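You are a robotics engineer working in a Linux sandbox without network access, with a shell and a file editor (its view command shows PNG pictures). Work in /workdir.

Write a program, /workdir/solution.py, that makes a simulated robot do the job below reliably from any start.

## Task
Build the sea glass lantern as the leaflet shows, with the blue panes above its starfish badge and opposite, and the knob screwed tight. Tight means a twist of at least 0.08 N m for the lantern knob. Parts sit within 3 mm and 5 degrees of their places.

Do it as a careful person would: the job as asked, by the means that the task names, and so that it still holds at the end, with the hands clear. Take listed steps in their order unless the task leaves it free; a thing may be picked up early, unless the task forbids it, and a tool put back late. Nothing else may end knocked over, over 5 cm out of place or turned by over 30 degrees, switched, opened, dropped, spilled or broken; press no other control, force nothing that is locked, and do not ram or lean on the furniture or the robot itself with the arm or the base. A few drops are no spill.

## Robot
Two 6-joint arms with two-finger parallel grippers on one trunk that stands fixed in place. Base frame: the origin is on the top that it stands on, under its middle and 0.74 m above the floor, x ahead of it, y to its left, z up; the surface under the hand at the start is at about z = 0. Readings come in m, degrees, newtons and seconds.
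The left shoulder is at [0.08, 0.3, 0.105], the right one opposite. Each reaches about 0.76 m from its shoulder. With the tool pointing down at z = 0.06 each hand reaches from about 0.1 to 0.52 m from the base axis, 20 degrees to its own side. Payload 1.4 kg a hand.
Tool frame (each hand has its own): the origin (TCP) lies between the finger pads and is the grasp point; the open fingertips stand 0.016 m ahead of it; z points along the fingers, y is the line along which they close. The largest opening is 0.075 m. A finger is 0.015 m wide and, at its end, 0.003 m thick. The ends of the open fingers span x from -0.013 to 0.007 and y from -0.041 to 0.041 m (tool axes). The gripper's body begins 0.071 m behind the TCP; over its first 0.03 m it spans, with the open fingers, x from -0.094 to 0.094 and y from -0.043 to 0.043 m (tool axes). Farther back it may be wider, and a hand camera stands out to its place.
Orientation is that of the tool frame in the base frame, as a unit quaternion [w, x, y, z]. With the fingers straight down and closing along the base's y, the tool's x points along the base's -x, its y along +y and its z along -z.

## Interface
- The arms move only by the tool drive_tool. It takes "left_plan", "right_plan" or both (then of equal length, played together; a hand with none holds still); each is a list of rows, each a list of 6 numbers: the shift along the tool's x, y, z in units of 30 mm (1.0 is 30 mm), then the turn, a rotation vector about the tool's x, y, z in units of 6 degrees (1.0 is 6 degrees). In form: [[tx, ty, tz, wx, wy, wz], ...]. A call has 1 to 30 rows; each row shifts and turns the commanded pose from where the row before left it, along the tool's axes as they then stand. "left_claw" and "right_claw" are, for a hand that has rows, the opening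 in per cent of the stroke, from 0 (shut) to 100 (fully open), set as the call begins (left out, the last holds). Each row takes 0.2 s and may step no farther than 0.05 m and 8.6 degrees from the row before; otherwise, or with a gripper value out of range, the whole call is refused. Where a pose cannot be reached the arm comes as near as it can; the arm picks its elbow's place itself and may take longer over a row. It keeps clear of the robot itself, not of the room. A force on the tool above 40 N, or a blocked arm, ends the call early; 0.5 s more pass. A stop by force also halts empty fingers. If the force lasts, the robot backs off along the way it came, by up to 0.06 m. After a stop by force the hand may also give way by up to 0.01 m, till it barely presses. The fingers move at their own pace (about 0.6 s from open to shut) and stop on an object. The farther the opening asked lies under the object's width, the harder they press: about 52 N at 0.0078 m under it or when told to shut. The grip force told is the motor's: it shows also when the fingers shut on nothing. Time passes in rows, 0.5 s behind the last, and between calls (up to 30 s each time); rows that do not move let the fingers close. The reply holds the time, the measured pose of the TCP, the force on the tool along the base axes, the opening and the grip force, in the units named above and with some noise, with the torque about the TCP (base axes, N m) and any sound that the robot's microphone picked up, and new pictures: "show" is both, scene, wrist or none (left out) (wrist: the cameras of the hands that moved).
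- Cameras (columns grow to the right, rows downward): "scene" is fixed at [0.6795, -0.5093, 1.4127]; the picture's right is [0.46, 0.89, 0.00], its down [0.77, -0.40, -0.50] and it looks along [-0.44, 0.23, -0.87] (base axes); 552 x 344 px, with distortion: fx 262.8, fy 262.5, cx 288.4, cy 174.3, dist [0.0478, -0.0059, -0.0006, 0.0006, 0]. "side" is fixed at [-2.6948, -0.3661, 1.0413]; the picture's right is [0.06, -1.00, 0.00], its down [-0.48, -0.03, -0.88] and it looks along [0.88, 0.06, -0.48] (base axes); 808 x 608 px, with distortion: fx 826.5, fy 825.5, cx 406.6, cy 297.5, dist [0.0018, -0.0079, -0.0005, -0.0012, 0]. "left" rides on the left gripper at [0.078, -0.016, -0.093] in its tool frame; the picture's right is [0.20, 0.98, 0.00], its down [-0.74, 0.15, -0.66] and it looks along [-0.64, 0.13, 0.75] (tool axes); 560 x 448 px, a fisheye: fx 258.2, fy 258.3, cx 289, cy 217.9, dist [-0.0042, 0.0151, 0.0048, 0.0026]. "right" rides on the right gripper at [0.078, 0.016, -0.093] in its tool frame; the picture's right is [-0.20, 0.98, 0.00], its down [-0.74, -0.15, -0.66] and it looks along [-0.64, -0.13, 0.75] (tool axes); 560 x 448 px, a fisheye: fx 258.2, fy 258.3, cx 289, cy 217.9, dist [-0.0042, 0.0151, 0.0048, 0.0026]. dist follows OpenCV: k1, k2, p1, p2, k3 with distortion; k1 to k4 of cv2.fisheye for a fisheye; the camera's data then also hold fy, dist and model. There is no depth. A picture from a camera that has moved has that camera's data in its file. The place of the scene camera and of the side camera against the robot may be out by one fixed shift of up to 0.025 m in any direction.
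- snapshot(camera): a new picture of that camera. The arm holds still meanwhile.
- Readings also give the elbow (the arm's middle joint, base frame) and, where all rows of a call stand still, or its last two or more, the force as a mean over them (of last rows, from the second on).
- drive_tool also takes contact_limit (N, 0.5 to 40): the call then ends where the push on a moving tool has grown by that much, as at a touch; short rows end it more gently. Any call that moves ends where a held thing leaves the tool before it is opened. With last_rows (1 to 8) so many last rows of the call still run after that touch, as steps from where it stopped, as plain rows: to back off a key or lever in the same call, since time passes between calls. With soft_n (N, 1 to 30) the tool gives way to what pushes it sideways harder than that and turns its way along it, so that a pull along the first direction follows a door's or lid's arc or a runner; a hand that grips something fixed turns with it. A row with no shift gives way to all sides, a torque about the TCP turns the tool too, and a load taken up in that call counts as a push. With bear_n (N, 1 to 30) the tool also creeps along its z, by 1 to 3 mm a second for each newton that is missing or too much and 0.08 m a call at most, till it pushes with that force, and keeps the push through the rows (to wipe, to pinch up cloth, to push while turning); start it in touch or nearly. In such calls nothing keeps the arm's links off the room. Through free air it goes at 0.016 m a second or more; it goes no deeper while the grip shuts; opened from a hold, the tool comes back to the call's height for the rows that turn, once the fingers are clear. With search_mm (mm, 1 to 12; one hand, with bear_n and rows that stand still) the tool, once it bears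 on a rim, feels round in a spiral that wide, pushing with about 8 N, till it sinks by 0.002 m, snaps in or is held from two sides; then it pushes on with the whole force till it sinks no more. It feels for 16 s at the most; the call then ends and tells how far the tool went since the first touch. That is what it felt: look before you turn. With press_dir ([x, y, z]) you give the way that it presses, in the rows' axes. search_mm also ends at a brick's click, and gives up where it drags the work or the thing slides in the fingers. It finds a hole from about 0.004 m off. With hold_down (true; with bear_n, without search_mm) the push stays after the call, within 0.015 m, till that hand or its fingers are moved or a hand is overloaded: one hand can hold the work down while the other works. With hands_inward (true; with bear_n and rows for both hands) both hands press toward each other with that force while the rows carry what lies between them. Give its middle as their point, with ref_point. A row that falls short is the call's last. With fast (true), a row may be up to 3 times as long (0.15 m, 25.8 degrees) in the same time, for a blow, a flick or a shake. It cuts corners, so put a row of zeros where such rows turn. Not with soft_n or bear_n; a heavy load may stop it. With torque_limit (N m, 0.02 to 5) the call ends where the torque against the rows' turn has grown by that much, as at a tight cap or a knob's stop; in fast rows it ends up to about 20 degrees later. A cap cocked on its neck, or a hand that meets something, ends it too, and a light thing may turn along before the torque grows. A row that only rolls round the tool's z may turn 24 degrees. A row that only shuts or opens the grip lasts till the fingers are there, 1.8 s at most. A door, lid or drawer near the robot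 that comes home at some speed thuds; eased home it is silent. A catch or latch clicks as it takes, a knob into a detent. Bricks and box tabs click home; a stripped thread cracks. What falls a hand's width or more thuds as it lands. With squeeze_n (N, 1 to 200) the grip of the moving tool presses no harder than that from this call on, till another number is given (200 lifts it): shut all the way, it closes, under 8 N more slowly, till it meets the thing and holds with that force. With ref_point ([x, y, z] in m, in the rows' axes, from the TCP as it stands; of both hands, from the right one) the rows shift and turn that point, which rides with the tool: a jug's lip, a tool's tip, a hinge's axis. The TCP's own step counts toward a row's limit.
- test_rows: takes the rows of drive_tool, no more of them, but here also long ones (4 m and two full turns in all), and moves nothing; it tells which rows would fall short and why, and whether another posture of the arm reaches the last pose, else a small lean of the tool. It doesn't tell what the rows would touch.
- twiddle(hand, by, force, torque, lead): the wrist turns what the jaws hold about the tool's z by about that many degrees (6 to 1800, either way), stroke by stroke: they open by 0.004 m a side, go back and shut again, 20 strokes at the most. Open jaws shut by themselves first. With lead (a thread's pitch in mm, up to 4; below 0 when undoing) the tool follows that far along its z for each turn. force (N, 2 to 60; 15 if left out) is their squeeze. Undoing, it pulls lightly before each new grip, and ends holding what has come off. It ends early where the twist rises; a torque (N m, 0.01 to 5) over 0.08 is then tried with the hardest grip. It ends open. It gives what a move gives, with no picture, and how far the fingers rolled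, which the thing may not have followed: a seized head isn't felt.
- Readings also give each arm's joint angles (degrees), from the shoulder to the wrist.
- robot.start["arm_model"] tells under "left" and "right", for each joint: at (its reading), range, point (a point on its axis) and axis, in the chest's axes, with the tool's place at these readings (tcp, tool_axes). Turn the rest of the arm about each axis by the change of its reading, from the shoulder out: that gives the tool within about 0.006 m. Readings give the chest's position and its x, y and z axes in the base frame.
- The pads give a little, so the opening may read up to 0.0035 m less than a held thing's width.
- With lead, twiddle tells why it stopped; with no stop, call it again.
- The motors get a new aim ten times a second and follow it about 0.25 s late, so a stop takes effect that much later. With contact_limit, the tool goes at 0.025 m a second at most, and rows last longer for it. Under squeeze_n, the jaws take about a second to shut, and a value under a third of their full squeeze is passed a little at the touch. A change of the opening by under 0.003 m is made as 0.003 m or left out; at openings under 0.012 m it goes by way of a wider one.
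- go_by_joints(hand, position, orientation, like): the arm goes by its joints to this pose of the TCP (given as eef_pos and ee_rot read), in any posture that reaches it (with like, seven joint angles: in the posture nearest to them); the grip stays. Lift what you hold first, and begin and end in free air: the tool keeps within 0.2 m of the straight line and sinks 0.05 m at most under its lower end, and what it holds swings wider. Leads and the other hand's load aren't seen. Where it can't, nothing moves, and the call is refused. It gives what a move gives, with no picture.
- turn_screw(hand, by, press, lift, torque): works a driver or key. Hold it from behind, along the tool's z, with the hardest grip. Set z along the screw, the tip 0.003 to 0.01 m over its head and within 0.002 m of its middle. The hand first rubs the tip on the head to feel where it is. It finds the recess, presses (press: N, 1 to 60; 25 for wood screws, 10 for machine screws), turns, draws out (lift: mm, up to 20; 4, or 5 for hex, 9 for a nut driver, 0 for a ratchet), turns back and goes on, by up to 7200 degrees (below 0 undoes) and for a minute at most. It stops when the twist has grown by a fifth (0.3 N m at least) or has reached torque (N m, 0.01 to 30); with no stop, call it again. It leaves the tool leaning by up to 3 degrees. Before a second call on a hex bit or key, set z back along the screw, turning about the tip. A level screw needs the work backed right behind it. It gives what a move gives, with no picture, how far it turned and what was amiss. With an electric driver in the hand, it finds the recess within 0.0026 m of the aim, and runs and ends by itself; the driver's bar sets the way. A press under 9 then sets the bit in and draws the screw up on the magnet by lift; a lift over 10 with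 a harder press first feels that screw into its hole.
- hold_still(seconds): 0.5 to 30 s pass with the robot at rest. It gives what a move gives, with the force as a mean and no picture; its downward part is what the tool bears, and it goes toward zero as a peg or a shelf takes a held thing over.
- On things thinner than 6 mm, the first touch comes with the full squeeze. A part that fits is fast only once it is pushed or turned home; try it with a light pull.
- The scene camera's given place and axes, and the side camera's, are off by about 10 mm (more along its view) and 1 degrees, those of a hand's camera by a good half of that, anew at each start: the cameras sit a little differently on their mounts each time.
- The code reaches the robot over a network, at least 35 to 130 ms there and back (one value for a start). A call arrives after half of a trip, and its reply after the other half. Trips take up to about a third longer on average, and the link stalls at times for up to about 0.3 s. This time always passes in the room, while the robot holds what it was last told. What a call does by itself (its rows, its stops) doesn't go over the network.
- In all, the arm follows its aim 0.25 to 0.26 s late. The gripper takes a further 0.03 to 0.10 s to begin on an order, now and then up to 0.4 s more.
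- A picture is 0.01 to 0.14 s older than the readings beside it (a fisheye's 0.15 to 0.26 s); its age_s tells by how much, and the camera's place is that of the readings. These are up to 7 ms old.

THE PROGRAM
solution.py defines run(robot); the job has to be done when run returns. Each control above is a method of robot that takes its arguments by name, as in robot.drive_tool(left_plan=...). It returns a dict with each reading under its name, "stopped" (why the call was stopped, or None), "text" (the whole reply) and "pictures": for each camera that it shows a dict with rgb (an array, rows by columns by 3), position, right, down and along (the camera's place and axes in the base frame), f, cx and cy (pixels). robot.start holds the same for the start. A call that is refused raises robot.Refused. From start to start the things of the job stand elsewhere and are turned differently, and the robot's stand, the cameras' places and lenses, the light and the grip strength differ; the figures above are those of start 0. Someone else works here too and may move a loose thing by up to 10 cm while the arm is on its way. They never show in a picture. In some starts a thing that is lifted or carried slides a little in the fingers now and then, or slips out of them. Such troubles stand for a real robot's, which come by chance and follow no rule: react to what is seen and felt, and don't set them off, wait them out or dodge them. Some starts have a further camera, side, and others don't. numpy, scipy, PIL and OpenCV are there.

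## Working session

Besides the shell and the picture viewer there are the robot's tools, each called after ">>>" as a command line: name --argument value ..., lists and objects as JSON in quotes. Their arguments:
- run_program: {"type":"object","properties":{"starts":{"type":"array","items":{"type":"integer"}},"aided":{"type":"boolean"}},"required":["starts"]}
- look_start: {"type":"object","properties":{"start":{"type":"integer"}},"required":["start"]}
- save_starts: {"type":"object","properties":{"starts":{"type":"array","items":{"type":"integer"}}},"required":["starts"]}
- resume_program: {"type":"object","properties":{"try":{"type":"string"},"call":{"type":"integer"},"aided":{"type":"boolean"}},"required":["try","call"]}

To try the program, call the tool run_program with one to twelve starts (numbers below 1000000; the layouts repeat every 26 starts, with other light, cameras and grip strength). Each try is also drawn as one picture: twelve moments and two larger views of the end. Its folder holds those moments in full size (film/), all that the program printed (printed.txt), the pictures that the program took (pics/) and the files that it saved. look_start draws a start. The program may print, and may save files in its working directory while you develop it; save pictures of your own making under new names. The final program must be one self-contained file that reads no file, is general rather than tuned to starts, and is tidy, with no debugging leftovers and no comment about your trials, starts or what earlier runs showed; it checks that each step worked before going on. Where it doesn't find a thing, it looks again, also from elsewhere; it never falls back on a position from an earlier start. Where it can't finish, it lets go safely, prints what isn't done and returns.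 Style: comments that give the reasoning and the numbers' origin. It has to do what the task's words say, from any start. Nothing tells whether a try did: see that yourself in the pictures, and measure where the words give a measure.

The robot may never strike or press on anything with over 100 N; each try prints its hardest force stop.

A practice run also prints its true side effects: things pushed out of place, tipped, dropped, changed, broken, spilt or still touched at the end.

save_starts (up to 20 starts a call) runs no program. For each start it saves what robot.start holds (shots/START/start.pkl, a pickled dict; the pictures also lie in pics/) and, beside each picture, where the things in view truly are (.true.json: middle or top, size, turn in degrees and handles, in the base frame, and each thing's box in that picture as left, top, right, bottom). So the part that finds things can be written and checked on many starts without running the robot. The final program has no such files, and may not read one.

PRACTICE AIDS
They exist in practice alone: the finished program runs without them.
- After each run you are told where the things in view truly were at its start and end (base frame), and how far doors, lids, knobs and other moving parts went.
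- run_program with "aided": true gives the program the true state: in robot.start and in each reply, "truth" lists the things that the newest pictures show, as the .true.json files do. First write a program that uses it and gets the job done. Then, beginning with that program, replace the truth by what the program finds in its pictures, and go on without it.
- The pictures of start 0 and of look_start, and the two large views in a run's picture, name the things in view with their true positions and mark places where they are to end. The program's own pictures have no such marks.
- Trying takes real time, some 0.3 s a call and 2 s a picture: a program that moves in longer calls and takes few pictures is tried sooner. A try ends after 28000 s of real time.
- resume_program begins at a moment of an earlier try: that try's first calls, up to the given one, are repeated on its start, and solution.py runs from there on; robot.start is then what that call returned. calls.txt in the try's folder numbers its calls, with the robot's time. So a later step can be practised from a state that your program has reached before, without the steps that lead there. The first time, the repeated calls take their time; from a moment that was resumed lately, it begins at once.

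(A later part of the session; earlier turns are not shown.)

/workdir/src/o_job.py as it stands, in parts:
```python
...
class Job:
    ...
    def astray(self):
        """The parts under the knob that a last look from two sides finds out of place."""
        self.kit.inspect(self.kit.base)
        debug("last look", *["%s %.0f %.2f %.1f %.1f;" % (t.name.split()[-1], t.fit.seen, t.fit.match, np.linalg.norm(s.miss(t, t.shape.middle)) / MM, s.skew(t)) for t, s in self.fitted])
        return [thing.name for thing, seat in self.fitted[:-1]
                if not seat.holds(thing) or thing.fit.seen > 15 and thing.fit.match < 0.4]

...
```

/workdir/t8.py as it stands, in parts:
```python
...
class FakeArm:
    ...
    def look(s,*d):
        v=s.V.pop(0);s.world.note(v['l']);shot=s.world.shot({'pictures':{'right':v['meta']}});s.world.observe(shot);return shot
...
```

>>> run_program --starts '[156,157,159,161,162,163,164,165,166,168,169,176]'

```text
start 156: the program ran to its end; ended at 965 s after 369 calls; force stops 0; side effects: none; picture: runs/029_start156/film.png
truly, at the start (base frame, m): lantern post middle [0.587, -0.454, 0.069], turned -45.0 degrees; lantern post middle [0.626, -0.414, 0.069], turned -45.0 degrees; lantern post middle [0.666, -0.375, 0.069], turned -45.0 degrees; lantern post middle [0.706, -0.335, 0.069], turned -45.0 degrees; blue mosaic pane middle [0.253, 0.117, 0.055], turned -45.0 degrees; green mosaic pane middle [0.134, -0.001, 0.055], turned -45.0 degrees; green mosaic pane middle [0.214, 0.078, 0.055], turned -45.0 degrees; blue mosaic pane middle [0.174, 0.038, 0.055], turned -45.0 degrees; battery candle middle [0.26, -0.115, 0.037], turned -45.0 degrees; lantern top frame middle [0.319, -0.004, 0.013],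 turned -45.0 degrees; lantern roof middle [0.576, -0.265, 0.039], turned -45.0 degrees; lantern knob middle [0.415, -0.378, 0.014], turned -37.0 degrees; lantern base middle [0.398, -0.175, 0.019], turned -45.0 degrees; lantern post board middle [0.578, -0.327, 0.012], turned -45.0 degrees; lantern pane board middle [0.246, 0.006, 0.011], turned -45.0 degrees; lantern leaflet middle [0.555, 0.055, 0.133], turned -45.0 degrees
truly, at the end (base frame, m): lantern post middle [0.33, -0.175, 0.075], turned 45.0 degrees; lantern post middle [0.398, -0.243, 0.075], turned 45.0 degrees; lantern post middle [0.398, -0.107, 0.075], turned 46.0 degrees; lantern post middle [0.466, -0.175, 0.075], turned 44.0 degrees; blue mosaic pane middle [0.364, -0.209, 0.079], turned 136.0 degrees; green mosaic pane middle [0.432, -0.209, 0.079], turned -135.0 degrees; green mosaic pane middle [0.364, -0.141, 0.079], turned -135.0 degrees; blue mosaic pane middle [0.432, -0.141, 0.079], turned 135.0 degrees; battery candle middle [0.398, -0.175, 0.066], turned -97.0 degrees; lantern top frame middle [0.399, -0.175, 0.132], turned -45.0 degrees; lantern roof middle [0.399, -0.174, 0.159], turned -45.0 degrees; lantern knob middle [0.429, -0.273, 0.017], turned 62.0 degrees; lantern base middle [0.398, -0.175, 0.019], turned -45.0 degrees; lantern pane board middle [0.246, 0.006, 0.011], turned -45.0 degrees; lantern leaflet middle [0.555, 0.055, 0.133], turned -45.0 degrees; lantern post board middle [0.579, -0.327, 0.012], turned -45.0 degrees
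Stopped: knob: the hand finds no way to take the knob to its place. Not done: fit 1 x knob, tighten the knob

start 157: the program ran to its end; ended at 853 s after 375 calls; force stops 0; side effects: none; picture: runs/029_start157/film.png
truly, at the start (base frame, m): lantern post middle [0.587, -0.454, 0.069], turned -45.0 degrees; lantern post middle [0.626, -0.414, 0.069], turned -45.0 degrees; lantern post middle [0.666, -0.375, 0.069], turned -45.0 degrees; lantern post middle [0.706, -0.335, 0.069], turned -45.0 degrees; blue mosaic pane middle [0.255, 0.122, 0.055], turned -44.0 degrees; green mosaic pane middle [0.138, 0.001, 0.055], turned -44.0 degrees; green mosaic pane middle [0.216, 0.081, 0.055], turned -44.0 degrees; blue mosaic pane middle [0.177, 0.041, 0.055], turned -44.0 degrees; brass candle holder middle [0.213, -0.059, 0.019], turned -44.0 degrees; battery candle middle [0.265, -0.11, 0.037], turned -44.0 degrees; lantern top frame middle [0.322, 0.002, 0.013], turned -44.0 degrees; lantern roof middle [0.576, -0.265, 0.039], turned -45.0 degrees; lantern knob middle [0.5, -0.325, 0.024], turned -1.0 degrees; lantern base middle [0.398, -0.175, 0.019], turned -45.0 degrees; lantern post board middle [0.578, -0.327, 0.012], turned -45.0 degrees; lantern pane board middle [0.249, 0.01, 0.011], turned -44.0 degrees
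truly, at the end (base frame, m): lantern post middle [0.229, -0.276, 0.009], turned -22.0 degrees; lantern post middle [0.398, -0.242, 0.075], turned 45.0 degrees; lantern post middle [0.398, -0.107, 0.075], turned 45.0 degrees; lantern post middle [0.466, -0.175, 0.075], turned 45.0 degrees; blue mosaic pane middle [0.255, 0.122, 0.055], turned -44.0 degrees; green mosaic pane middle [0.138, 0.001, 0.055], turned -44.0 degrees; green mosaic pane middle [0.216, 0.081, 0.055], turned -44.0 degrees; blue mosaic pane middle [0.177, 0.041, 0.055], turned -44.0 degrees; brass candle holder middle [0.397, -0.174, 0.043], turned 20.0 degrees; battery candle middle [0.397, -0.174, 0.065], turned -157.0 degrees; lantern top frame middle [0.322, 0.002, 0.013], turned -44.0 degrees; lantern roof middle [0.577, -0.265, 0.039], turned -45.0 degrees; lantern knob middle [0.501, -0.325, 0.024], turned -1.0 degrees; lantern base middle [0.398, -0.175, 0.019], turned -45.0 degrees; lantern pane board middle [0.249, 0.01, 0.011], turned -44.0 degrees; lantern leaflet middle [0.555, 0.06, 0.133], turned -45.0 degrees
Stopped: post: the post is not where it was. Not done: fit 1 x post, fit 2 x blue pane, fit 2 x green pane, fit 1 x top frame, fit 1 x roof, fit 1 x knob, tighten the knob

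start 159: the program ran to its end; ended at 1181 s after 509 calls; force stops 0; side effects: none; picture: runs/029_start159/film.png
truly, at the start (base frame, m): lantern post middle [0.587, -0.454, 0.069], turned -45.0 degrees; lantern post middle [0.626, -0.414, 0.069], turned -45.0 degrees; lantern post middle [0.666, -0.375, 0.069], turned -45.0 degrees; lantern post middle [0.706, -0.335, 0.069], turned -45.0 degrees; blue mosaic pane middle [0.253, 0.117, 0.055], turned -45.0 degrees; green mosaic pane middle [0.134, -0.001, 0.055], turned -45.0 degrees; green mosaic pane middle [0.214, 0.078, 0.055], turned -45.0 degrees; blue mosaic pane middle [0.174, 0.038, 0.055], turned -45.0 degrees; brass candle holder middle [0.209, -0.063, 0.019], turned -45.0 degrees; battery candle middle [0.207, -0.188, 0.019], turned 141.0 degrees; lantern top frame middle [0.319, -0.004, 0.013], turned -45.0 degrees; lantern roof middle [0.538, -0.315, 0.039], turned 133.0 degrees; lantern knob middle [0.399, -0.407, 0.016], turned -62.0 degrees; lantern base middle [0.398, -0.175, 0.019], turned -45.0 degrees; lantern post board middle [0.578, -0.327, 0.012], turned -45.0 degrees; lantern pane board middle [0.246, 0.006, 0.011], turned -45.0 degrees
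truly, at the end (base frame, m): lantern post middle [0.33, -0.174, 0.075], turned 45.0 degrees; lantern post middle [0.398, -0.242, 0.075], turned 45.0 degrees; lantern post middle [0.398, -0.107, 0.075], turned 45.0 degrees; lantern post middle [0.466, -0.175, 0.075], turned 45.0 degrees; blue mosaic pane middle [0.364, -0.208, 0.079], turned 134.0 degrees; green mosaic pane middle [0.432, -0.209, 0.079], turned -136.0 degrees; green mosaic pane middle [0.365, -0.14, 0.079], turned -136.0 degrees; blue mosaic pane middle [0.433, -0.141, 0.079], turned 134.0 degrees; battery candle middle [0.397, -0.175, 0.065], turned -126.0 degrees; lantern top frame middle [0.398, -0.175, 0.132], turned -46.0 degrees; lantern roof middle [0.398, -0.175, 0.159], turned 133.0 degrees; lantern knob middle [0.398, -0.175, 0.197], turned -55.0 degrees; lantern base middle [0.398, -0.175, 0.019], turned -45.0 degrees; lantern pane board middle [0.246, 0.006, 0.011], turned -45.0 degrees; lantern post board middle [0.579, -0.327, 0.012], turned -45.0 degrees; lantern leaflet middle [0.582, 0.009, 0.133], turned -45.0 degrees

start 161: the program ran to its end; ended at 1068 s after 463 calls; force stops 0; side effects: none; picture: runs/029_start161/film.png
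truly, at the start (base frame, m): lantern post middle [0.605, -0.469, 0.069], turned -42.0 degrees; lantern post middle [0.642, -0.427, 0.069], turned -42.0 degrees; lantern post middle [0.679, -0.386, 0.069], turned -42.0 degrees; lantern post middle [0.717, -0.344, 0.069], turned -42.0 degrees; blue mosaic pane middle [0.265, 0.113, 0.055], turned -47.0 degrees; green mosaic pane middle [0.142, -0.001, 0.055], turned -47.0 degrees; green mosaic pane middle [0.224, 0.075, 0.055], turned -47.0 degrees; blue mosaic pane middle [0.183, 0.037, 0.055], turned -47.0 degrees; brass candle holder middle [0.214, -0.065, 0.019], turned -47.0 degrees; battery candle middle [0.264, -0.119, 0.037], turned -47.0 degrees; lantern top frame middle [0.326, -0.01, 0.013], turned -47.0 degrees; lantern roof middle [0.625, -0.301, 0.039], turned 142.0 degrees; lantern knob middle [0.473, -0.346, 0.024], turned 171.0 degrees; lantern base middle [0.398, -0.175, 0.019], turned -45.0 degrees; lantern post board middle [0.589, -0.343, 0.012], turned -42.0 degrees; lantern pane board middle [0.254, 0.002, 0.011], turned -47.0 degrees
truly, at the end (base frame, m): lantern post middle [0.33, -0.174, 0.075], turned 45.0 degrees; lantern post middle [0.398, -0.242, 0.075], turned 45.0 degrees; lantern post middle [0.398, -0.107, 0.075], turned 45.0 degrees; lantern post middle [0.466, -0.175, 0.075], turned 45.0 degrees; blue mosaic pane middle [0.364, -0.208, 0.079], turned 134.0 degrees; green mosaic pane middle [0.432, -0.209, 0.079], turned -136.0 degrees; green mosaic pane middle [0.365, -0.14, 0.079], turned -136.0 degrees; blue mosaic pane middle [0.433, -0.141, 0.079], turned 134.0 degrees; brass candle holder middle [0.397, -0.174, 0.043], turned -45.0 degrees; battery candle middle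 [0.397, -0.174, 0.065], turned -171.0 degrees; lantern top frame middle [0.398, -0.175, 0.132], turned -46.0 degrees; lantern roof middle [0.398, -0.175, 0.159], turned -137.0 degrees; lantern knob middle [0.398, -0.175, 0.197], turned -170.0 degrees; lantern base middle [0.398, -0.175, 0.019], turned -45.0 degrees; lantern pane board middle [0.254, 0.002, 0.011], turned -47.0 degrees; lantern leaflet middle [0.572, 0.042, 0.133], turned -44.0 degrees

start 162: the program ran to its end; ended at 1481 s after 633 calls; force stops 0; side effects: none; picture: runs/029_start162/film.png
truly, at the start (base frame, m): lantern post middle [0.587, -0.454, 0.069], turned -45.0 degrees; lantern post middle [0.626, -0.414, 0.069], turned -45.0 degrees; lantern post middle [0.666, -0.375, 0.069], turned -45.0 degrees; lantern post middle [0.706, -0.335, 0.069], turned -45.0 degrees; blue mosaic pane middle [0.253, 0.117, 0.055], turned -45.0 degrees; green mosaic pane middle [0.134, -0.001, 0.055], turned -45.0 degrees; green mosaic pane middle [0.214, 0.078, 0.055], turned -45.0 degrees; blue mosaic pane middle [0.174, 0.038, 0.055], turned -45.0 degrees; brass candle holder middle [0.209, -0.063, 0.019], turned -45.0 degrees; battery candle middle [0.26, -0.115, 0.037], turned -45.0 degrees; lantern top frame middle [0.319, -0.004, 0.013], turned -45.0 degrees; lantern roof middle [0.613, -0.291, 0.039], turned 35.0 degrees; lantern knob middle [0.43, -0.337, 0.024], turned -19.0 degrees; lantern base middle [0.398, -0.175, 0.019], turned -45.0 degrees; lantern post board middle [0.578, -0.327, 0.012], turned -45.0 degrees; lantern pane board middle [0.246, 0.006, 0.011], turned -45.0 degrees
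truly, at the end (base frame, m): lantern post middle [0.33, -0.174, 0.075], turned 46.0 degrees; lantern post middle [0.398, -0.242, 0.075], turned 45.0 degrees; lantern post middle [0.398, -0.107, 0.075], turned 45.0 degrees; lantern post middle [0.466, -0.175, 0.075], turned 45.0 degrees; blue mosaic pane middle [0.364, -0.208, 0.079], turned 134.0 degrees; green mosaic pane middle [0.432, -0.209, 0.079], turned -136.0 degrees; green mosaic pane middle [0.365, -0.14, 0.079], turned -136.0 degrees; blue mosaic pane middle [0.433, -0.141, 0.079], turned 134.0 degrees; battery candle middle [0.397, -0.175, 0.065], turned -18.0 degrees; lantern top frame middle [0.398, -0.174, 0.132], turned -46.0 degrees; lantern roof middle [0.398, -0.174, 0.159], turned 43.0 degrees; lantern knob middle [0.398, -0.174, 0.197], turned -4.0 degrees; lantern base middle [0.398, -0.175, 0.019], turned -45.0 degrees; lantern pane board middle [0.246, 0.006, 0.011], turned -45.0 degrees; lantern post board middle [0.579, -0.326, 0.012], turned -45.0 degrees; lantern leaflet middle [0.6, 0.004, 0.133], turned -41.0 degrees

start 163: the program ran to its end; ended at 1052 s after 448 calls; force stops 0; side effects: none; picture: runs/029_start163/film.png
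truly, at the start (base frame, m): lantern post middle [0.594, -0.456, 0.069], turned -43.0 degrees; lantern post middle [0.632, -0.415, 0.069], turned -43.0 degrees; lantern post middle [0.67, -0.374, 0.069], turned -43.0 degrees; lantern post middle [0.708, -0.333, 0.069], turned -43.0 degrees; blue mosaic pane middle [0.253, 0.117, 0.055], turned -45.0 degrees; green mosaic pane middle [0.134, -0.001, 0.055], turned -45.0 degrees; green mosaic pane middle [0.214, 0.078, 0.055], turned -45.0 degrees; blue mosaic pane middle [0.174, 0.038, 0.055], turned -45.0 degrees; brass candle holder middle [0.209, -0.063, 0.019], turned -45.0 degrees; battery candle middle [0.26, -0.115, 0.037], turned -45.0 degrees; lantern top frame middle [0.337, -0.005, 0.013], turned -143.0 degrees; lantern roof middle [0.576, -0.268, 0.039], turned -43.0 degrees; lantern knob middle [0.481, -0.398, 0.024], turned -79.0 degrees; lantern base middle [0.398, -0.175, 0.019], turned -45.0 degrees; lantern post board middle [0.58, -0.329, 0.012], turned -43.0 degrees; lantern pane board middle [0.246, 0.006, 0.011], turned -45.0 degrees
truly, at the end (base frame, m): lantern post middle [0.33, -0.174, 0.075], turned 46.0 degrees; lantern post middle [0.398, -0.242, 0.075], turned 45.0 degrees; lantern post middle [0.398, -0.107, 0.075], turned 45.0 degrees; lantern post middle [0.466, -0.175, 0.075], turned 45.0 degrees; blue mosaic pane middle [0.364, -0.208, 0.079], turned 134.0 degrees; green mosaic pane middle [0.432, -0.209, 0.079], turned -136.0 degrees; green mosaic pane middle [0.365, -0.14, 0.079], turned -136.0 degrees; blue mosaic pane middle [0.433, -0.141, 0.079], turned 134.0 degrees; brass candle holder middle [0.398, -0.175, 0.043], turned 62.0 degrees; battery candle middle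 [0.398, -0.175, 0.065], turned -147.0 degrees; lantern top frame middle [0.398, -0.175, 0.132], turned -136.0 degrees; lantern roof middle [0.398, -0.175, 0.159], turned -47.0 degrees; lantern knob middle [0.398, -0.175, 0.197], turned -37.0 degrees; lantern base middle [0.398, -0.175, 0.019], turned -45.0 degrees; lantern pane board middle [0.246, 0.006, 0.011], turned -45.0 degrees; lantern post board middle [0.581, -0.33, 0.012], turned -43.0 degrees

start 164: the program ran to its end; ended at 1103 s after 476 calls; force stops 0; side effects: none; picture: runs/029_start164/film.png
truly, at the start (base frame, m): lantern post middle [0.603, -0.468, 0.069], turned -43.0 degrees; lantern post middle [0.641, -0.427, 0.069], turned -43.0 degrees; lantern post middle [0.679, -0.386, 0.069], turned -43.0 degrees; lantern post middle [0.717, -0.345, 0.069], turned -43.0 degrees; blue mosaic pane middle [0.253, 0.117, 0.055], turned -45.0 degrees; green mosaic pane middle [0.134, -0.001, 0.055], turned -45.0 degrees; green mosaic pane middle [0.214, 0.078, 0.055], turned -45.0 degrees; blue mosaic pane middle [0.174, 0.038, 0.055], turned -45.0 degrees; brass candle holder middle [0.189, -0.084, 0.019], turned 118.0 degrees; battery candle middle [0.291, -0.105, 0.037], turned 138.0 degrees; lantern top frame middle [0.319, -0.004, 0.013], turned -45.0 degrees; lantern roof middle [0.585, -0.28, 0.039], turned -43.0 degrees; lantern knob middle [0.506, -0.386, 0.024], turned 124.0 degrees; lantern base middle [0.398, -0.175, 0.019], turned -45.0 degrees; lantern post board middle [0.59, -0.342, 0.012], turned -43.0 degrees; blue glass chamber middle [0.462, -0.359, -0.144], turned -20.0 degrees
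truly, at the end (base frame, m): lantern post middle [0.33, -0.175, 0.075], turned 46.0 degrees; lantern post middle [0.398, -0.242, 0.075], turned 45.0 degrees; lantern post middle [0.398, -0.107, 0.075], turned 45.0 degrees; lantern post middle [0.466, -0.175, 0.075], turned 45.0 degrees; blue mosaic pane middle [0.364, -0.208, 0.079], turned 134.0 degrees; green mosaic pane middle [0.432, -0.209, 0.079], turned -136.0 degrees; green mosaic pane middle [0.365, -0.14, 0.079], turned -136.0 degrees; blue mosaic pane middle [0.432, -0.141, 0.079], turned 134.0 degrees; brass candle holder middle [0.398, -0.174, 0.043], turned 126.0 degrees; battery candle middle [0.398, -0.173, 0.065], turned -11.0 degrees; lantern top frame middle [0.398, -0.175, 0.132], turned -46.0 degrees; lantern roof middle [0.398, -0.175, 0.159], turned -47.0 degrees; lantern knob middle [0.398, -0.175, 0.197], turned 159.0 degrees; lantern base middle [0.398, -0.175, 0.019], turned -45.0 degrees; lantern pane board middle [0.246, 0.006, 0.011], turned -45.0 degrees; lantern post board middle [0.59, -0.341, 0.012], turned -43.0 degrees

start 165: the program ran to its end; ended at 1210 s after 552 calls; force stops 0; side effects: none; picture: runs/029_start165/film.png
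truly, at the start (base frame, m): lantern post middle [0.581, -0.444, 0.069], turned -46.0 degrees; lantern post middle [0.621, -0.406, 0.069], turned -46.0 degrees; lantern post middle [0.661, -0.367, 0.069], turned -46.0 degrees; lantern post middle [0.702, -0.328, 0.069], turned -46.0 degrees; blue mosaic pane middle [0.257, 0.115, 0.055], turned -44.0 degrees; green mosaic pane middle [0.141, -0.007, 0.055], turned -44.0 degrees; green mosaic pane middle [0.219, 0.074, 0.055], turned -44.0 degrees; blue mosaic pane middle [0.18, 0.034, 0.055], turned -44.0 degrees; brass candle holder middle [0.217, -0.066, 0.019], turned -44.0 degrees; battery candle middle [0.272, -0.099, 0.037], turned -123.0 degrees; lantern top frame middle [0.326, -0.005, 0.013], turned -44.0 degrees; lantern roof middle [0.574, -0.255, 0.039], turned -46.0 degrees; lantern knob middle [0.502, -0.357, 0.024], turned 81.0 degrees; lantern base middle [0.398, -0.175, 0.019], turned -45.0 degrees; lantern post board middle [0.575, -0.317, 0.012], turned -46.0 degrees; lantern pane board middle [0.253, 0.003, 0.011], turned -44.0 degrees
truly, at the end (base frame, m): lantern post middle [0.33, -0.174, 0.075], turned 45.0 degrees; lantern post middle [0.398, -0.242, 0.075], turned 45.0 degrees; lantern post middle [0.398, -0.107, 0.075], turned 45.0 degrees; lantern post middle [0.466, -0.175, 0.075], turned 45.0 degrees; blue mosaic pane middle [0.364, -0.208, 0.079], turned 134.0 degrees; green mosaic pane middle [0.432, -0.209, 0.079], turned -136.0 degrees; green mosaic pane middle [0.365, -0.14, 0.079], turned -136.0 degrees; blue mosaic pane middle [0.433, -0.141, 0.079], turned 134.0 degrees; brass candle holder middle [0.397, -0.175, 0.043], turned 11.0 degrees; battery candle middle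 [0.397, -0.175, 0.065], turned -149.0 degrees; lantern top frame middle [0.398, -0.175, 0.132], turned -46.0 degrees; lantern roof middle [0.398, -0.175, 0.159], turned -47.0 degrees; lantern knob middle [0.398, -0.175, 0.197], turned 105.0 degrees; lantern base middle [0.398, -0.175, 0.019], turned -45.0 degrees; lantern pane board middle [0.252, 0.002, 0.011], turned -44.0 degrees; lantern post board middle [0.575, -0.317, 0.012], turned -46.0 degrees

start 166: the program ran to its end; ended at 1143 s after 487 calls; force stops 0; side effects: none; picture: runs/029_start166/film.png
truly, at the start (base frame, m): lantern post middle [0.587, -0.454, 0.069], turned -45.0 degrees; lantern post middle [0.626, -0.414, 0.069], turned -45.0 degrees; lantern post middle [0.666, -0.375, 0.069], turned -45.0 degrees; lantern post middle [0.706, -0.335, 0.069], turned -45.0 degrees; blue mosaic pane middle [0.253, 0.117, 0.055], turned -45.0 degrees; green mosaic pane middle [0.134, -0.001, 0.055], turned -45.0 degrees; green mosaic pane middle [0.214, 0.078, 0.055], turned -45.0 degrees; blue mosaic pane middle [0.174, 0.038, 0.055], turned -45.0 degrees; brass candle holder middle [0.209, -0.063, 0.019], turned -45.0 degrees; battery candle middle [0.26, -0.115, 0.037], turned -45.0 degrees; lantern top frame middle [0.303, -0.006, 0.013], turned 132.0 degrees; lantern roof middle [0.576, -0.265, 0.039], turned -45.0 degrees; lantern knob middle [0.407, -0.398, 0.016], turned -76.0 degrees; lantern base middle [0.398, -0.175, 0.019], turned -45.0 degrees; lantern post board middle [0.578, -0.327, 0.012], turned -45.0 degrees; blue glass chamber middle [0.462, -0.359, -0.144], turned -20.0 degrees
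truly, at the end (base frame, m): lantern post middle [0.33, -0.174, 0.075], turned 45.0 degrees; lantern post middle [0.398, -0.243, 0.075], turned 45.0 degrees; lantern post middle [0.398, -0.107, 0.075], turned 45.0 degrees; lantern post middle [0.466, -0.175, 0.075], turned 45.0 degrees; blue mosaic pane middle [0.364, -0.208, 0.079], turned 134.0 degrees; green mosaic pane middle [0.432, -0.209, 0.079], turned -136.0 degrees; green mosaic pane middle [0.365, -0.14, 0.079], turned -136.0 degrees; blue mosaic pane middle [0.433, -0.141, 0.079], turned 134.0 degrees; brass candle holder middle [0.397, -0.175, 0.043], turned -47.0 degrees; battery candle middle [0.397, -0.175, 0.065], turned -135.0 degrees; lantern top frame middle [0.398, -0.175, 0.132], turned 134.0 degrees; lantern roof middle [0.398, -0.175, 0.159], turned -47.0 degrees; lantern knob middle [0.398, -0.175, 0.197], turned -175.0 degrees; lantern base middle [0.398, -0.175, 0.019], turned -45.0 degrees; lantern pane board middle [0.246, 0.005, 0.011], turned -45.0 degrees; lantern post board middle [0.579, -0.327, 0.012], turned -45.0 degrees

start 168: the program ran to its end; ended at 1376 s after 613 calls; force stops 0; side effects: none; picture: runs/029_start168/film.png
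truly, at the start (base frame, m): lantern post middle [0.587, -0.454, 0.069], turned -45.0 degrees; lantern post middle [0.626, -0.414, 0.069], turned -45.0 degrees; lantern post middle [0.666, -0.375, 0.069], turned -45.0 degrees; lantern post middle [0.706, -0.335, 0.069], turned -45.0 degrees; blue mosaic pane middle [0.253, 0.117, 0.055], turned -45.0 degrees; green mosaic pane middle [0.134, -0.001, 0.055], turned -45.0 degrees; green mosaic pane middle [0.214, 0.078, 0.055], turned -45.0 degrees; blue mosaic pane middle [0.174, 0.038, 0.055], turned -45.0 degrees; brass candle holder middle [0.209, -0.063, 0.019], turned -45.0 degrees; battery candle middle [0.254, -0.135, 0.037], turned 96.0 degrees; lantern top frame middle [0.319, -0.004, 0.013], turned -45.0 degrees; lantern roof middle [0.554, -0.261, 0.039], turned 59.0 degrees; lantern knob middle [0.488, -0.4, 0.024], turned -131.0 degrees; lantern base middle [0.398, -0.175, 0.019], turned -45.0 degrees; lantern post board middle [0.578, -0.327, 0.012], turned -45.0 degrees; lantern pane board middle [0.246, 0.006, 0.011], turned -45.0 degrees
truly, at the end (base frame, m): lantern post middle [0.33, -0.174, 0.075], turned 45.0 degrees; lantern post middle [0.398, -0.242, 0.075], turned 45.0 degrees; lantern post middle [0.398, -0.107, 0.075], turned 45.0 degrees; lantern post middle [0.466, -0.175, 0.075], turned -45.0 degrees; blue mosaic pane middle [0.364, -0.208, 0.079], turned 134.0 degrees; green mosaic pane middle [0.432, -0.209, 0.079], turned -136.0 degrees; green mosaic pane middle [0.365, -0.14, 0.079], turned -136.0 degrees; blue mosaic pane middle [0.433, -0.141, 0.079], turned 134.0 degrees; battery candle middle [0.397, -0.175, 0.065], turned 87.0 degrees; lantern top frame middle [0.398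, -0.175, 0.132], turned -46.0 degrees; lantern roof middle [0.398, -0.175, 0.159], turned 43.0 degrees; lantern knob middle [0.398, -0.175, 0.197], turned -166.0 degrees; lantern base middle [0.398, -0.175, 0.019], turned -45.0 degrees; lantern pane board middle [0.245, 0.005, 0.011], turned -45.0 degrees; lantern post board middle [0.579, -0.327, 0.012], turned -45.0 degrees; lantern leaflet middle [0.647, -0.042, 0.133], turned -44.0 degrees

start 169: the program ran to its end; ended at 1076 s after 465 calls; force stops 0; side effects: none; picture: runs/029_start169/film.png
truly, at the start (base frame, m): lantern post middle [0.593, -0.456, 0.069], turned -41.0 degrees; lantern post middle [0.63, -0.413, 0.069], turned -41.0 degrees; lantern post middle [0.667, -0.371, 0.069], turned -41.0 degrees; lantern post middle [0.704, -0.329, 0.069], turned -41.0 degrees; blue mosaic pane middle [0.253, 0.117, 0.055], turned -45.0 degrees; green mosaic pane middle [0.134, -0.001, 0.055], turned -45.0 degrees; green mosaic pane middle [0.214, 0.078, 0.055], turned -45.0 degrees; blue mosaic pane middle [0.174, 0.038, 0.055], turned -45.0 degrees; brass candle holder middle [0.226, -0.051, 0.019], turned -130.0 degrees; battery candle middle [0.177, -0.093, 0.037], turned 47.0 degrees; lantern top frame middle [0.319, -0.004, 0.013], turned -45.0 degrees; lantern roof middle [0.57, -0.268, 0.039], turned -41.0 degrees; lantern knob middle [0.443, -0.367, 0.024], turned -88.0 degrees; lantern base middle [0.398, -0.175, 0.019], turned -45.0 degrees; lantern post board middle [0.576, -0.329, 0.012], turned -41.0 degrees; nautilus plaque middle [0.37, -0.203, -0.147], turned -45.0 degrees
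truly, at the end (base frame, m): lantern post middle [0.33, -0.175, 0.075], turned 46.0 degrees; lantern post middle [0.398, -0.242, 0.075], turned 45.0 degrees; lantern post middle [0.398, -0.107, 0.075], turned 45.0 degrees; lantern post middle [0.466, -0.175, 0.075], turned 45.0 degrees; blue mosaic pane middle [0.364, -0.208, 0.079], turned 134.0 degrees; green mosaic pane middle [0.432, -0.209, 0.079], turned -136.0 degrees; green mosaic pane middle [0.365, -0.14, 0.079], turned -136.0 degrees; blue mosaic pane middle [0.433, -0.141, 0.079], turned 134.0 degrees; brass candle holder middle [0.397, -0.174, 0.043], turned -108.0 degrees; battery candle middle [0.397, -0.174, 0.065], turned -26.0 degrees; lantern top frame middle [0.398, -0.175, 0.132], turned 134.0 degrees; lantern roof middle [0.398, -0.175, 0.159], turned -47.0 degrees; lantern knob middle [0.398, -0.175, 0.197], turned -119.0 degrees; lantern base middle [0.398, -0.175, 0.019], turned -45.0 degrees; lantern pane board middle [0.247, 0.007, 0.011], turned -45.0 degrees; lantern post board middle [0.576, -0.329, 0.012], turned -41.0 degrees

start 176: the program ran to its end; ended at 1077 s after 462 calls; force stops 0; side effects: none; picture: runs/029_start176/film.png
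truly, at the start (base frame, m): lantern post middle [0.604, -0.468, 0.069], turned -44.0 degrees; lantern post middle [0.642, -0.427, 0.069], turned -44.0 degrees; lantern post middle [0.681, -0.387, 0.069], turned -44.0 degrees; lantern post middle [0.72, -0.346, 0.069], turned -44.0 degrees; blue mosaic pane middle [0.253, 0.117, 0.055], turned -45.0 degrees; green mosaic pane middle [0.134, -0.001, 0.055], turned -45.0 degrees; green mosaic pane middle [0.214, 0.078, 0.055], turned -45.0 degrees; blue mosaic pane middle [0.174, 0.038, 0.055], turned -45.0 degrees; battery candle middle [0.272, -0.108, 0.037], turned 58.0 degrees; lantern top frame middle [0.319, -0.004, 0.013], turned -45.0 degrees; lantern roof middle [0.583, -0.268, 0.039], turned 71.0 degrees; lantern knob middle [0.494, -0.406, 0.024], turned -14.0 degrees; lantern pane board middle [0.246, 0.006, 0.011], turned -45.0 degrees; lantern leaflet middle [0.605, 0.002, 0.133], turned -46.0 degrees
truly, at the end (base frame, m): lantern post middle [0.33, -0.174, 0.075], turned 45.0 degrees; lantern post middle [0.398, -0.242, 0.075], turned 45.0 degrees; lantern post middle [0.398, -0.107, 0.075], turned 45.0 degrees; lantern post middle [0.466, -0.175, 0.075], turned 45.0 degrees; blue mosaic pane middle [0.364, -0.208, 0.079], turned 134.0 degrees; green mosaic pane middle [0.432, -0.209, 0.079], turned -136.0 degrees; green mosaic pane middle [0.365, -0.14, 0.079], turned -136.0 degrees; blue mosaic pane middle [0.433, -0.141, 0.079], turned 134.0 degrees; battery candle middle [0.397, -0.173, 0.065], turned -66.0 degrees; lantern top frame middle [0.398, -0.175, 0.132], turned -46.0 degrees; lantern roof middle [0.398, -0.175, 0.159], turned 43.0 degrees; lantern knob middle [0.398, -0.175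, 0.197], turned -18.0 degrees; lantern base middle [0.398, -0.175, 0.019], turned -45.0 degrees; lantern pane board middle [0.246, 0.006, 0.011], turned -45.0 degrees; lantern post board middle [0.593, -0.341, 0.012], turned -44.0 degrees; lantern leaflet middle [0.605, 0.002, 0.133], turned -46.0 degrees
```

```bash
cd /workdir; python sum.py 29
```

```text
156(L0) t966:  hol can pos posx2 posx4 pos panx2 pan pan pan fra roo kno [#293 knob slipped out of fingers] {knob moved 83.1 tilt 0} [#305 no room for fingers at knob] [#317 knob is not where it was] {knob moved 181.2 tilt 54} [#327 hand finds no way to take knob to its place] {knob moved 47.9 tilt 117} [#337 hand finds no way to take knob to its place] [#347 hand finds no way to take knob to its place] [#357 hand finds no way to take knob to its place] [#367 hand finds no way to take knob to its place] GAVE UP knob: the hand finds no way to take the knob to its 
157(L1) t853:  hol [#27 candle holder slipped out of fingers] {candle holder moved 100.5 tilt 3} can pos pos pos pos [#134 post slipped out of fingers] [#174 post is not to be seen] [#215 post is not where it was] [#253 post is not to be seen] [#289 post is not to be seen] [#325 post is not to be seen] [#361 post is not to be seen] [#373 post is not where it was] GAVE UP post: the post is not where it was
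159(L3) t1181:  hol can(rest)x2 pos pos pos pos pan pan pan pan <19N#236> fra roo kno(rest)(rest)x3 DONE strokes 22 last 0.05/2.7 0.07/2.3 0.64/2.0 0.63/1.9
161(L5) t1068:  hol can posx2 posx2 posx2 pos pan pan pan pan fra roo kno DONE strokes 22 last 0.06/2.3 0.05/2.1 0.38/1.9 0.34/1.8
162(L6) t1481:  hol can pos pos pos pos pan pan <19N#171> <23N#184>x6 [#215 blue pane does not go in]x8 [#270 blue pane does not go in]x7 pan [#377 it does not sit in its place] pan fra roo kno DONE strokes 22 last 0.08/2.8 0.07/2.5 0.19/2.4 0.32/2.4
163(L7) t1052:  hol can pos pos pos pos pan pan pan pan fra roo kno DONE strokes 22 last 0.07/2.5 0.06/2.2 0.2/1.9 0.34/1.8
164(L8) t1103:  hol can pos posx3 pos pos <16N#137>x4 pan pan panx2 pan fra roo kno DONE strokes 22 last 0.04/2.4 0.07/2.1 0.56/1.8 0.59/1.9
165(L9) t1210:  hol can posx2 posx2 posx6 [#145 post does not go in]x7 pos pan pan pan pan fra roo knox2 DONE strokes 22 last 0.08/2.4 0.07/2.3 0.28/1.8 0.29/1.9
166(L10) t1143:  hol can posx2 posx2 pos posx2 pan pan pan pan fra roo kno(rest) {knob moved 18.6 tilt 91}x2 DONE strokes 22 last 0.06/2.7 0.07/2.4 0.25/2.1 0.35/2.1
168(L12) t1376:  hol [#20 candle holder is not where it was] {candle holder moved 31.1 tilt 1} can pos pos pos pos pan pan pan pan fra roo knox6 [#344 knob does not go in]x8 [#411 knob does not go in]x2 DONE strokes 22 last 0.1/2.5 0.08/2.2 0.22/1.9 0.66/1.8
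169(L13) t1076:  hol can pos pos pos pos pan pan pan pan fra [#233 top frame slipped out of fingers] {top frame moved 136.7 tilt 1} roo kno DONE strokes 22 last 0.05/2.5 0.08/2.2 0.23/2.0 0.56/1.9
176(L20) t1077:  hol can posx2 pos pos pos pan pan pan pan fra roo knox2 DONE strokes 22 last 0.05/2.5 0.05/2.1 0.65/2.0 0.66/1.9
```

```bash
cd /workdir && awk '/post slipped/{p=1} p' runs/029_start157/log.txt | grep -v "^  #" | cut -c1-190 | head -90
```

```text
TROUBLE the post slipped out of the fingers
   L56  base 0.94 leafl 0.93 roof 0.89 frame 1.00 board 0.92 board 0.70(1.7) post 0.78(1.7) post 0.77 post 0.87 candl 0.89 knob 0.99 holde 0.87
   L57  base 0.82 leafl 0.84 roof 0.89 frame 0.94 board 0.65 pane 0.79 pane 0.87 pane 0.94 pane 0.89 board 0.89(1.2) post 0.79 post 0.83 post 0.78 candl 0.89 knob 0.98 holde 0.80
   L58  base 0.80 leafl 1.00 roof 0.86 frame 1.00(1.6) board 0.59 board 0.93 post 0.89 post 0.85 post 0.78 candl 0.90 knob 0.96 holde 0.79
   L59  base 0.80 leafl 0.75 roof 0.89 frame 0.94 board 0.63 pane 0.82 pane 0.86 pane 0.98 pane 0.89 board 0.90 post 0.78 post 0.85 post 0.73 candl 0.87 knob 0.98 holde 0.85
  seed [ 0.4  -0.33  0.02] tilt 99 colour 0.08 match 0.58 worth 0.35
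  seed [ 0.48 -0.25  0.01] tilt 88 colour 0.08 match 0.59 worth 0.34
  seed [ 0.43 -0.34  0.  ] tilt 16 colour 0.08 match 0.45 worth 0.14
  seed [ 0.4  -0.31  0.02] tilt 87 colour 0.06 match 0.60 worth 0.29
  seed [ 0.46 -0.33  0.01] tilt 2 colour 0.06 match 0.45 worth 0.14
  seed [ 0.41 -0.32  0.01] tilt 16 colour 0.06 match 0.39 worth 0.08
  seed [ 0.33 -0.25  0.09] tilt 3 colour 0.30 match 0.53 worth 1.08
  seed [ 0.33 -0.18  0.01] tilt 0 colour 0.30 match 0.46 worth 0.72
  seed [ 0.32 -0.18  0.06] tilt 107 colour 0.16 match 0.53 worth 0.50
  seed [ 0.3  -0.19  0.03] tilt 85 colour 0.16 match 0.57 worth 0.58
  seed [ 0.41 -0.09  0.01] tilt 83 colour 0.16 match 0.74 worth 0.64
  seed [ 0.39 -0.11  0.04] tilt 92 colour 0.15 match 0.56 worth 0.54
  seed [ 0.31 -0.18  0.04] tilt 12 colour 0.14 match 0.52 worth 0.46
  seed [ 0.33 -0.21  0.03] tilt 80 colour 0.13 match 0.52 worth 0.37
  seed [ 0.33 -0.25  0.09] tilt 3 colour 0.30 match 0.53 worth 1.08
  seed [ 0.33 -0.18  0.01] tilt 0 colour 0.30 match 0.46 worth 0.72
   L60  base 0.81 leafl 0.68 roof 0.85 frame 0.98(1.2) board 1.00 board 0.92 post 0.80 post 0.78 post 0.85 candl 0.92 knob 1.00 holde 0.85
   L61  base 0.82 leafl 0.69 roof 0.79 frame 0.95 board 0.63 pane 0.97 pane 0.90 pane 0.87 pane 0.81 board 0.93 post 0.91 post 0.71 post 0.76 candl 0.92 knob 1.00 holde 0.81
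   L62  base 0.76 leafl 0.68 roof 0.91 frame 0.98 board 0.70 pane 0.83 pane 0.82 pane 0.84 pane 0.98 board 0.84 post 0.88 post 0.79 post 0.93 candl 0.89 knob 0.95 holde 0.87
   L63  base 0.88 leafl 0.68 roof 0.92 frame 0.98 board 0.58 pane 0.96 pane 0.97 board 0.91 post 0.83 post 0.85 post 0.92 candl 0.92 knob 0.96 holde 0.94
   L64  base 0.85 leafl 0.96(1.3) roof 0.91 frame 1.00(1.3) board 0.71 board 0.93 post 0.84 post 0.87 post 0.77 candl 0.94 knob 0.98 holde 0.85
   L65  base 0.74 leafl 0.88 roof 0.81 board 0.88 post 0.78 post 0.82 candl 0.91 knob 0.97 holde 0.70
  seed [ 0.47 -0.83  0.01] tilt 91 colour 0.14 match 0.35 worth 0.17
  seed [ 0.5  -0.85  0.01] tilt 92 colour 0.14 match 0.37 worth 0.19
  seed [ 0.45 -0.8   0.01] tilt 92 colour 0.13 match 0.37 worth 0.17
  seed [ 0.41 -0.74  0.01] tilt 90 colour 0.13 match 0.31 worth 0.00
  seed [ 0.39 -0.73  0.01] tilt 88 colour 0.12 match 0.33 worth 0.10
  seed [ 0.42 -0.77  0.01] tilt 90 colour 0.12 match 0.36 worth 0.12
  seed [ 0.47 -0.83  0.01] tilt 91 colour 0.14 match 0.35 worth 0.17
  seed [ 0.5  -0.85  0.01] tilt 92 colour 0.14 match 0.37 worth 0.19
  seed [ 0.45 -0.8   0.01] tilt 92 colour 0.13 match 0.37 worth 0.17
  seed [ 0.41 -0.74  0.01] tilt 90 colour 0.13 match 0.31 worth 0.00
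  seed [ 0.39 -0.73  0.01] tilt 88 colour 0.12 match 0.33 worth 0.10
  seed [ 0.42 -0.77  0.01] tilt 90 colour 0.12 match 0.36 worth 0.12
   L66  base 0.84 leafl 0.83 roof 0.87 frame 1.00(1.0) board 0.61 board 0.96 post 0.93 post 0.92 post 0.82 candl 0.92 knob 0.94 holde 0.78
   L67  base 0.82 leafl 0.71 roof 0.86 frame 0.93 board 0.68 pane 0.78 pane 0.87 pane 0.98 pane 0.88 board 0.93 post 0.83 post 0.86 post 0.77 candl 0.85 knob 0.96 holde 0.86
  seed [ 0.49 -0.26  0.01] tilt 83 colour 0.08 match 0.51 worth 0.26
  seed [ 0.44 -0.35  0.01] tilt 18 colour 0.08 match 0.53 worth 0.29
  seed [ 0.4  -0.32  0.03] tilt 102 colour 0.07 match 0.58 worth 0.28
  seed [ 0.41 -0.32  0.01] tilt 84 colour 0.07 match 0.64 worth 0.37
  seed [ 0.53 -0.34  0.02] tilt 94 colour 0.07 match 0.41 worth 0.08
  seed [ 0.41 -0.32  0.01] tilt 17 colour 0.07 match 0.43 worth 0.13
  seed [ 0.33 -0.25  0.09] tilt 3 colour 0.30 match 0.48 worth 0.87
  seed [ 0.33 -0.18  0.01] tilt 0 colour 0.30 match 0.39 worth 0.42
  seed [ 0.39 -0.1   0.02] tilt 74 colour 0.17 match 0.59 worth 0.72
  seed [ 0.32 -0.18  0.04] tilt 93 colour 0.16 match 0.59 worth 0.64
  seed [ 0.4  -0.09  0.02] tilt 104 colour 0.14 match 0.73 worth 0.47
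  seed [ 0.41 -0.22  0.04] tilt 94 colour 0.14 match 0.45 worth 0.30
  seed [ 0.41 -0.23  0.03] tilt 86 colour 0.12 match 0.53 worth 0.39
  seed [ 0.33 -0.21  0.04] tilt 90 colour 0.12 match 0.50 worth 0.31
  seed [ 0.33 -0.25  0.09] tilt 3 colour 0.30 match 0.48 worth 0.87
  seed [ 0.33 -0.18  0.01] tilt 0 colour 0.30 match 0.39 worth 0.42
   L68  roof 0.81(1.9) board 0.84 knob 1.00
   L69  base 0.78(1.4) leafl 0.94 roof 0.87 board 0.86 post 0.89 post 0.83 post 0.79 candl 0.98 knob 0.95 holde 0.74
   L70  base 0.77 leafl 0.85(1.4) frame 0.96(1.3) board 0.67 pane 0.84 pane 0.90 pane 0.78 post 0.81 post 0.84 candl 0.89 holde 0.91
   L71  base 0.80 leafl 0.80 frame 0.94 board 0.50 pane 1.00 pane 0.88 pane 0.92 pane 0.97 board 0.92 post 0.80 post 0.85 candl 0.95 holde 0.81
   L72  roof 0.77 board 0.90
  seed [ 0.52 -0.88 -0.  ] tilt 88 colour 0.13 match 0.38 worth 0.25
  seed [ 0.48 -0.85  0.  ] tilt 90 colour 0.13 match 0.37 worth 0.23
  seed [ 0.45 -0.8   0.  ] tilt 92 colour 0.13 match 0.33 worth 0.17
  seed [ 0.39 -0.72  0.  ] tilt 88 colour 0.12 match 0.34 worth 0.12
  seed [ 0.48 -0.81  0.01] tilt 90 colour 0.12 match 0.33 worth 0.15
  seed [ 0.42 -0.74  0.01] tilt 91 colour 0.12 match 0.35 worth 0.14
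  seed [ 0.52 -0.88 -0.  ] tilt 88 colour 0.13 match 0.38 worth 0.25
  seed [ 0.48 -0.85  0.  ] tilt 90 colour 0.13 match 0.37 worth 0.23
  seed [ 0.45 -0.8   0.  ] tilt 92 colour 0.13 match 0.33 worth 0.17
  seed [ 0.39 -0.72  0.  ] tilt 88 colour 0.12 match 0.34 worth 0.12
  seed [ 0.48 -0.81  0.01] tilt 90 colour 0.12 match 0.33 worth 0.15
  seed [ 0.42 -0.74  0.01] tilt 91 colour 0.12 match 0.35 worth 0.14
   L73  base 0.82 leafl 0.80 roof 0.88 frame 1.00(1.2) board 0.58 board 0.96 post 0.88 post 0.84 post 0.77 candl 0.87 knob 0.98 holde 0.77
   L74  base 0.79 leafl 0.73 roof 0.87 frame 0.94 board 0.66 pane 0.81 pane 0.88 pane 0.96 pane 0.88 board 0.90 post 0.81 post 0.85 post 0.83 candl 0.91 knob 0.98 holde 0.80
  seed [ 0.43 -0.34  0.01] tilt 19 colour 0.08 match 0.49 worth 0.24
  seed [ 0.4  -0.33  0.02] tilt 94 colour 0.08 match 0.56 worth 0.31
  seed [ 0.46 -0.36  0.  ] tilt 19 colour 0.07 match 0.50 worth 0.22
  seed [ 0.41 -0.31  0.  ] tilt 77 colour 0.07 match 0.62 worth 0.29
  seed [ 0.49 -0.26 -0.01] tilt 67 colour 0.07 match 0.60 worth 0.32
  seed [ 0.47 -0.33  0.01] tilt 1 colour 0.07 match 0.43 worth 0.12
  seed [ 0.33 -0.25  0.09] tilt 3 colour 0.30 match 0.52 worth 1.06
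  seed [ 0.33 -0.18  0.01] tilt 0 colour 0.30 match 0.46 worth 0.76
  seed [ 0.31 -0.19  0.06] tilt 109 colour 0.15 match 0.45 worth 0.36
  seed [ 0.4  -0.1   0.04] tilt 88 colour 0.15 match 0.56 worth 0.57
  seed [ 0.4  -0.09  0.01] tilt 89 colour 0.13 match 0.00 worth 0.00
  seed [ 0.41 -0.23  0.03] tilt 83 colour 0.13 match 0.54 worth 0.42
  seed [ 0.31 -0.18  0.04] tilt 11 colour 0.13 match 0.45 worth 0.30
  seed [ 0.41 -0.21  0.04] tilt 86 colour 0.13 match 0.52 worth 0.39
```

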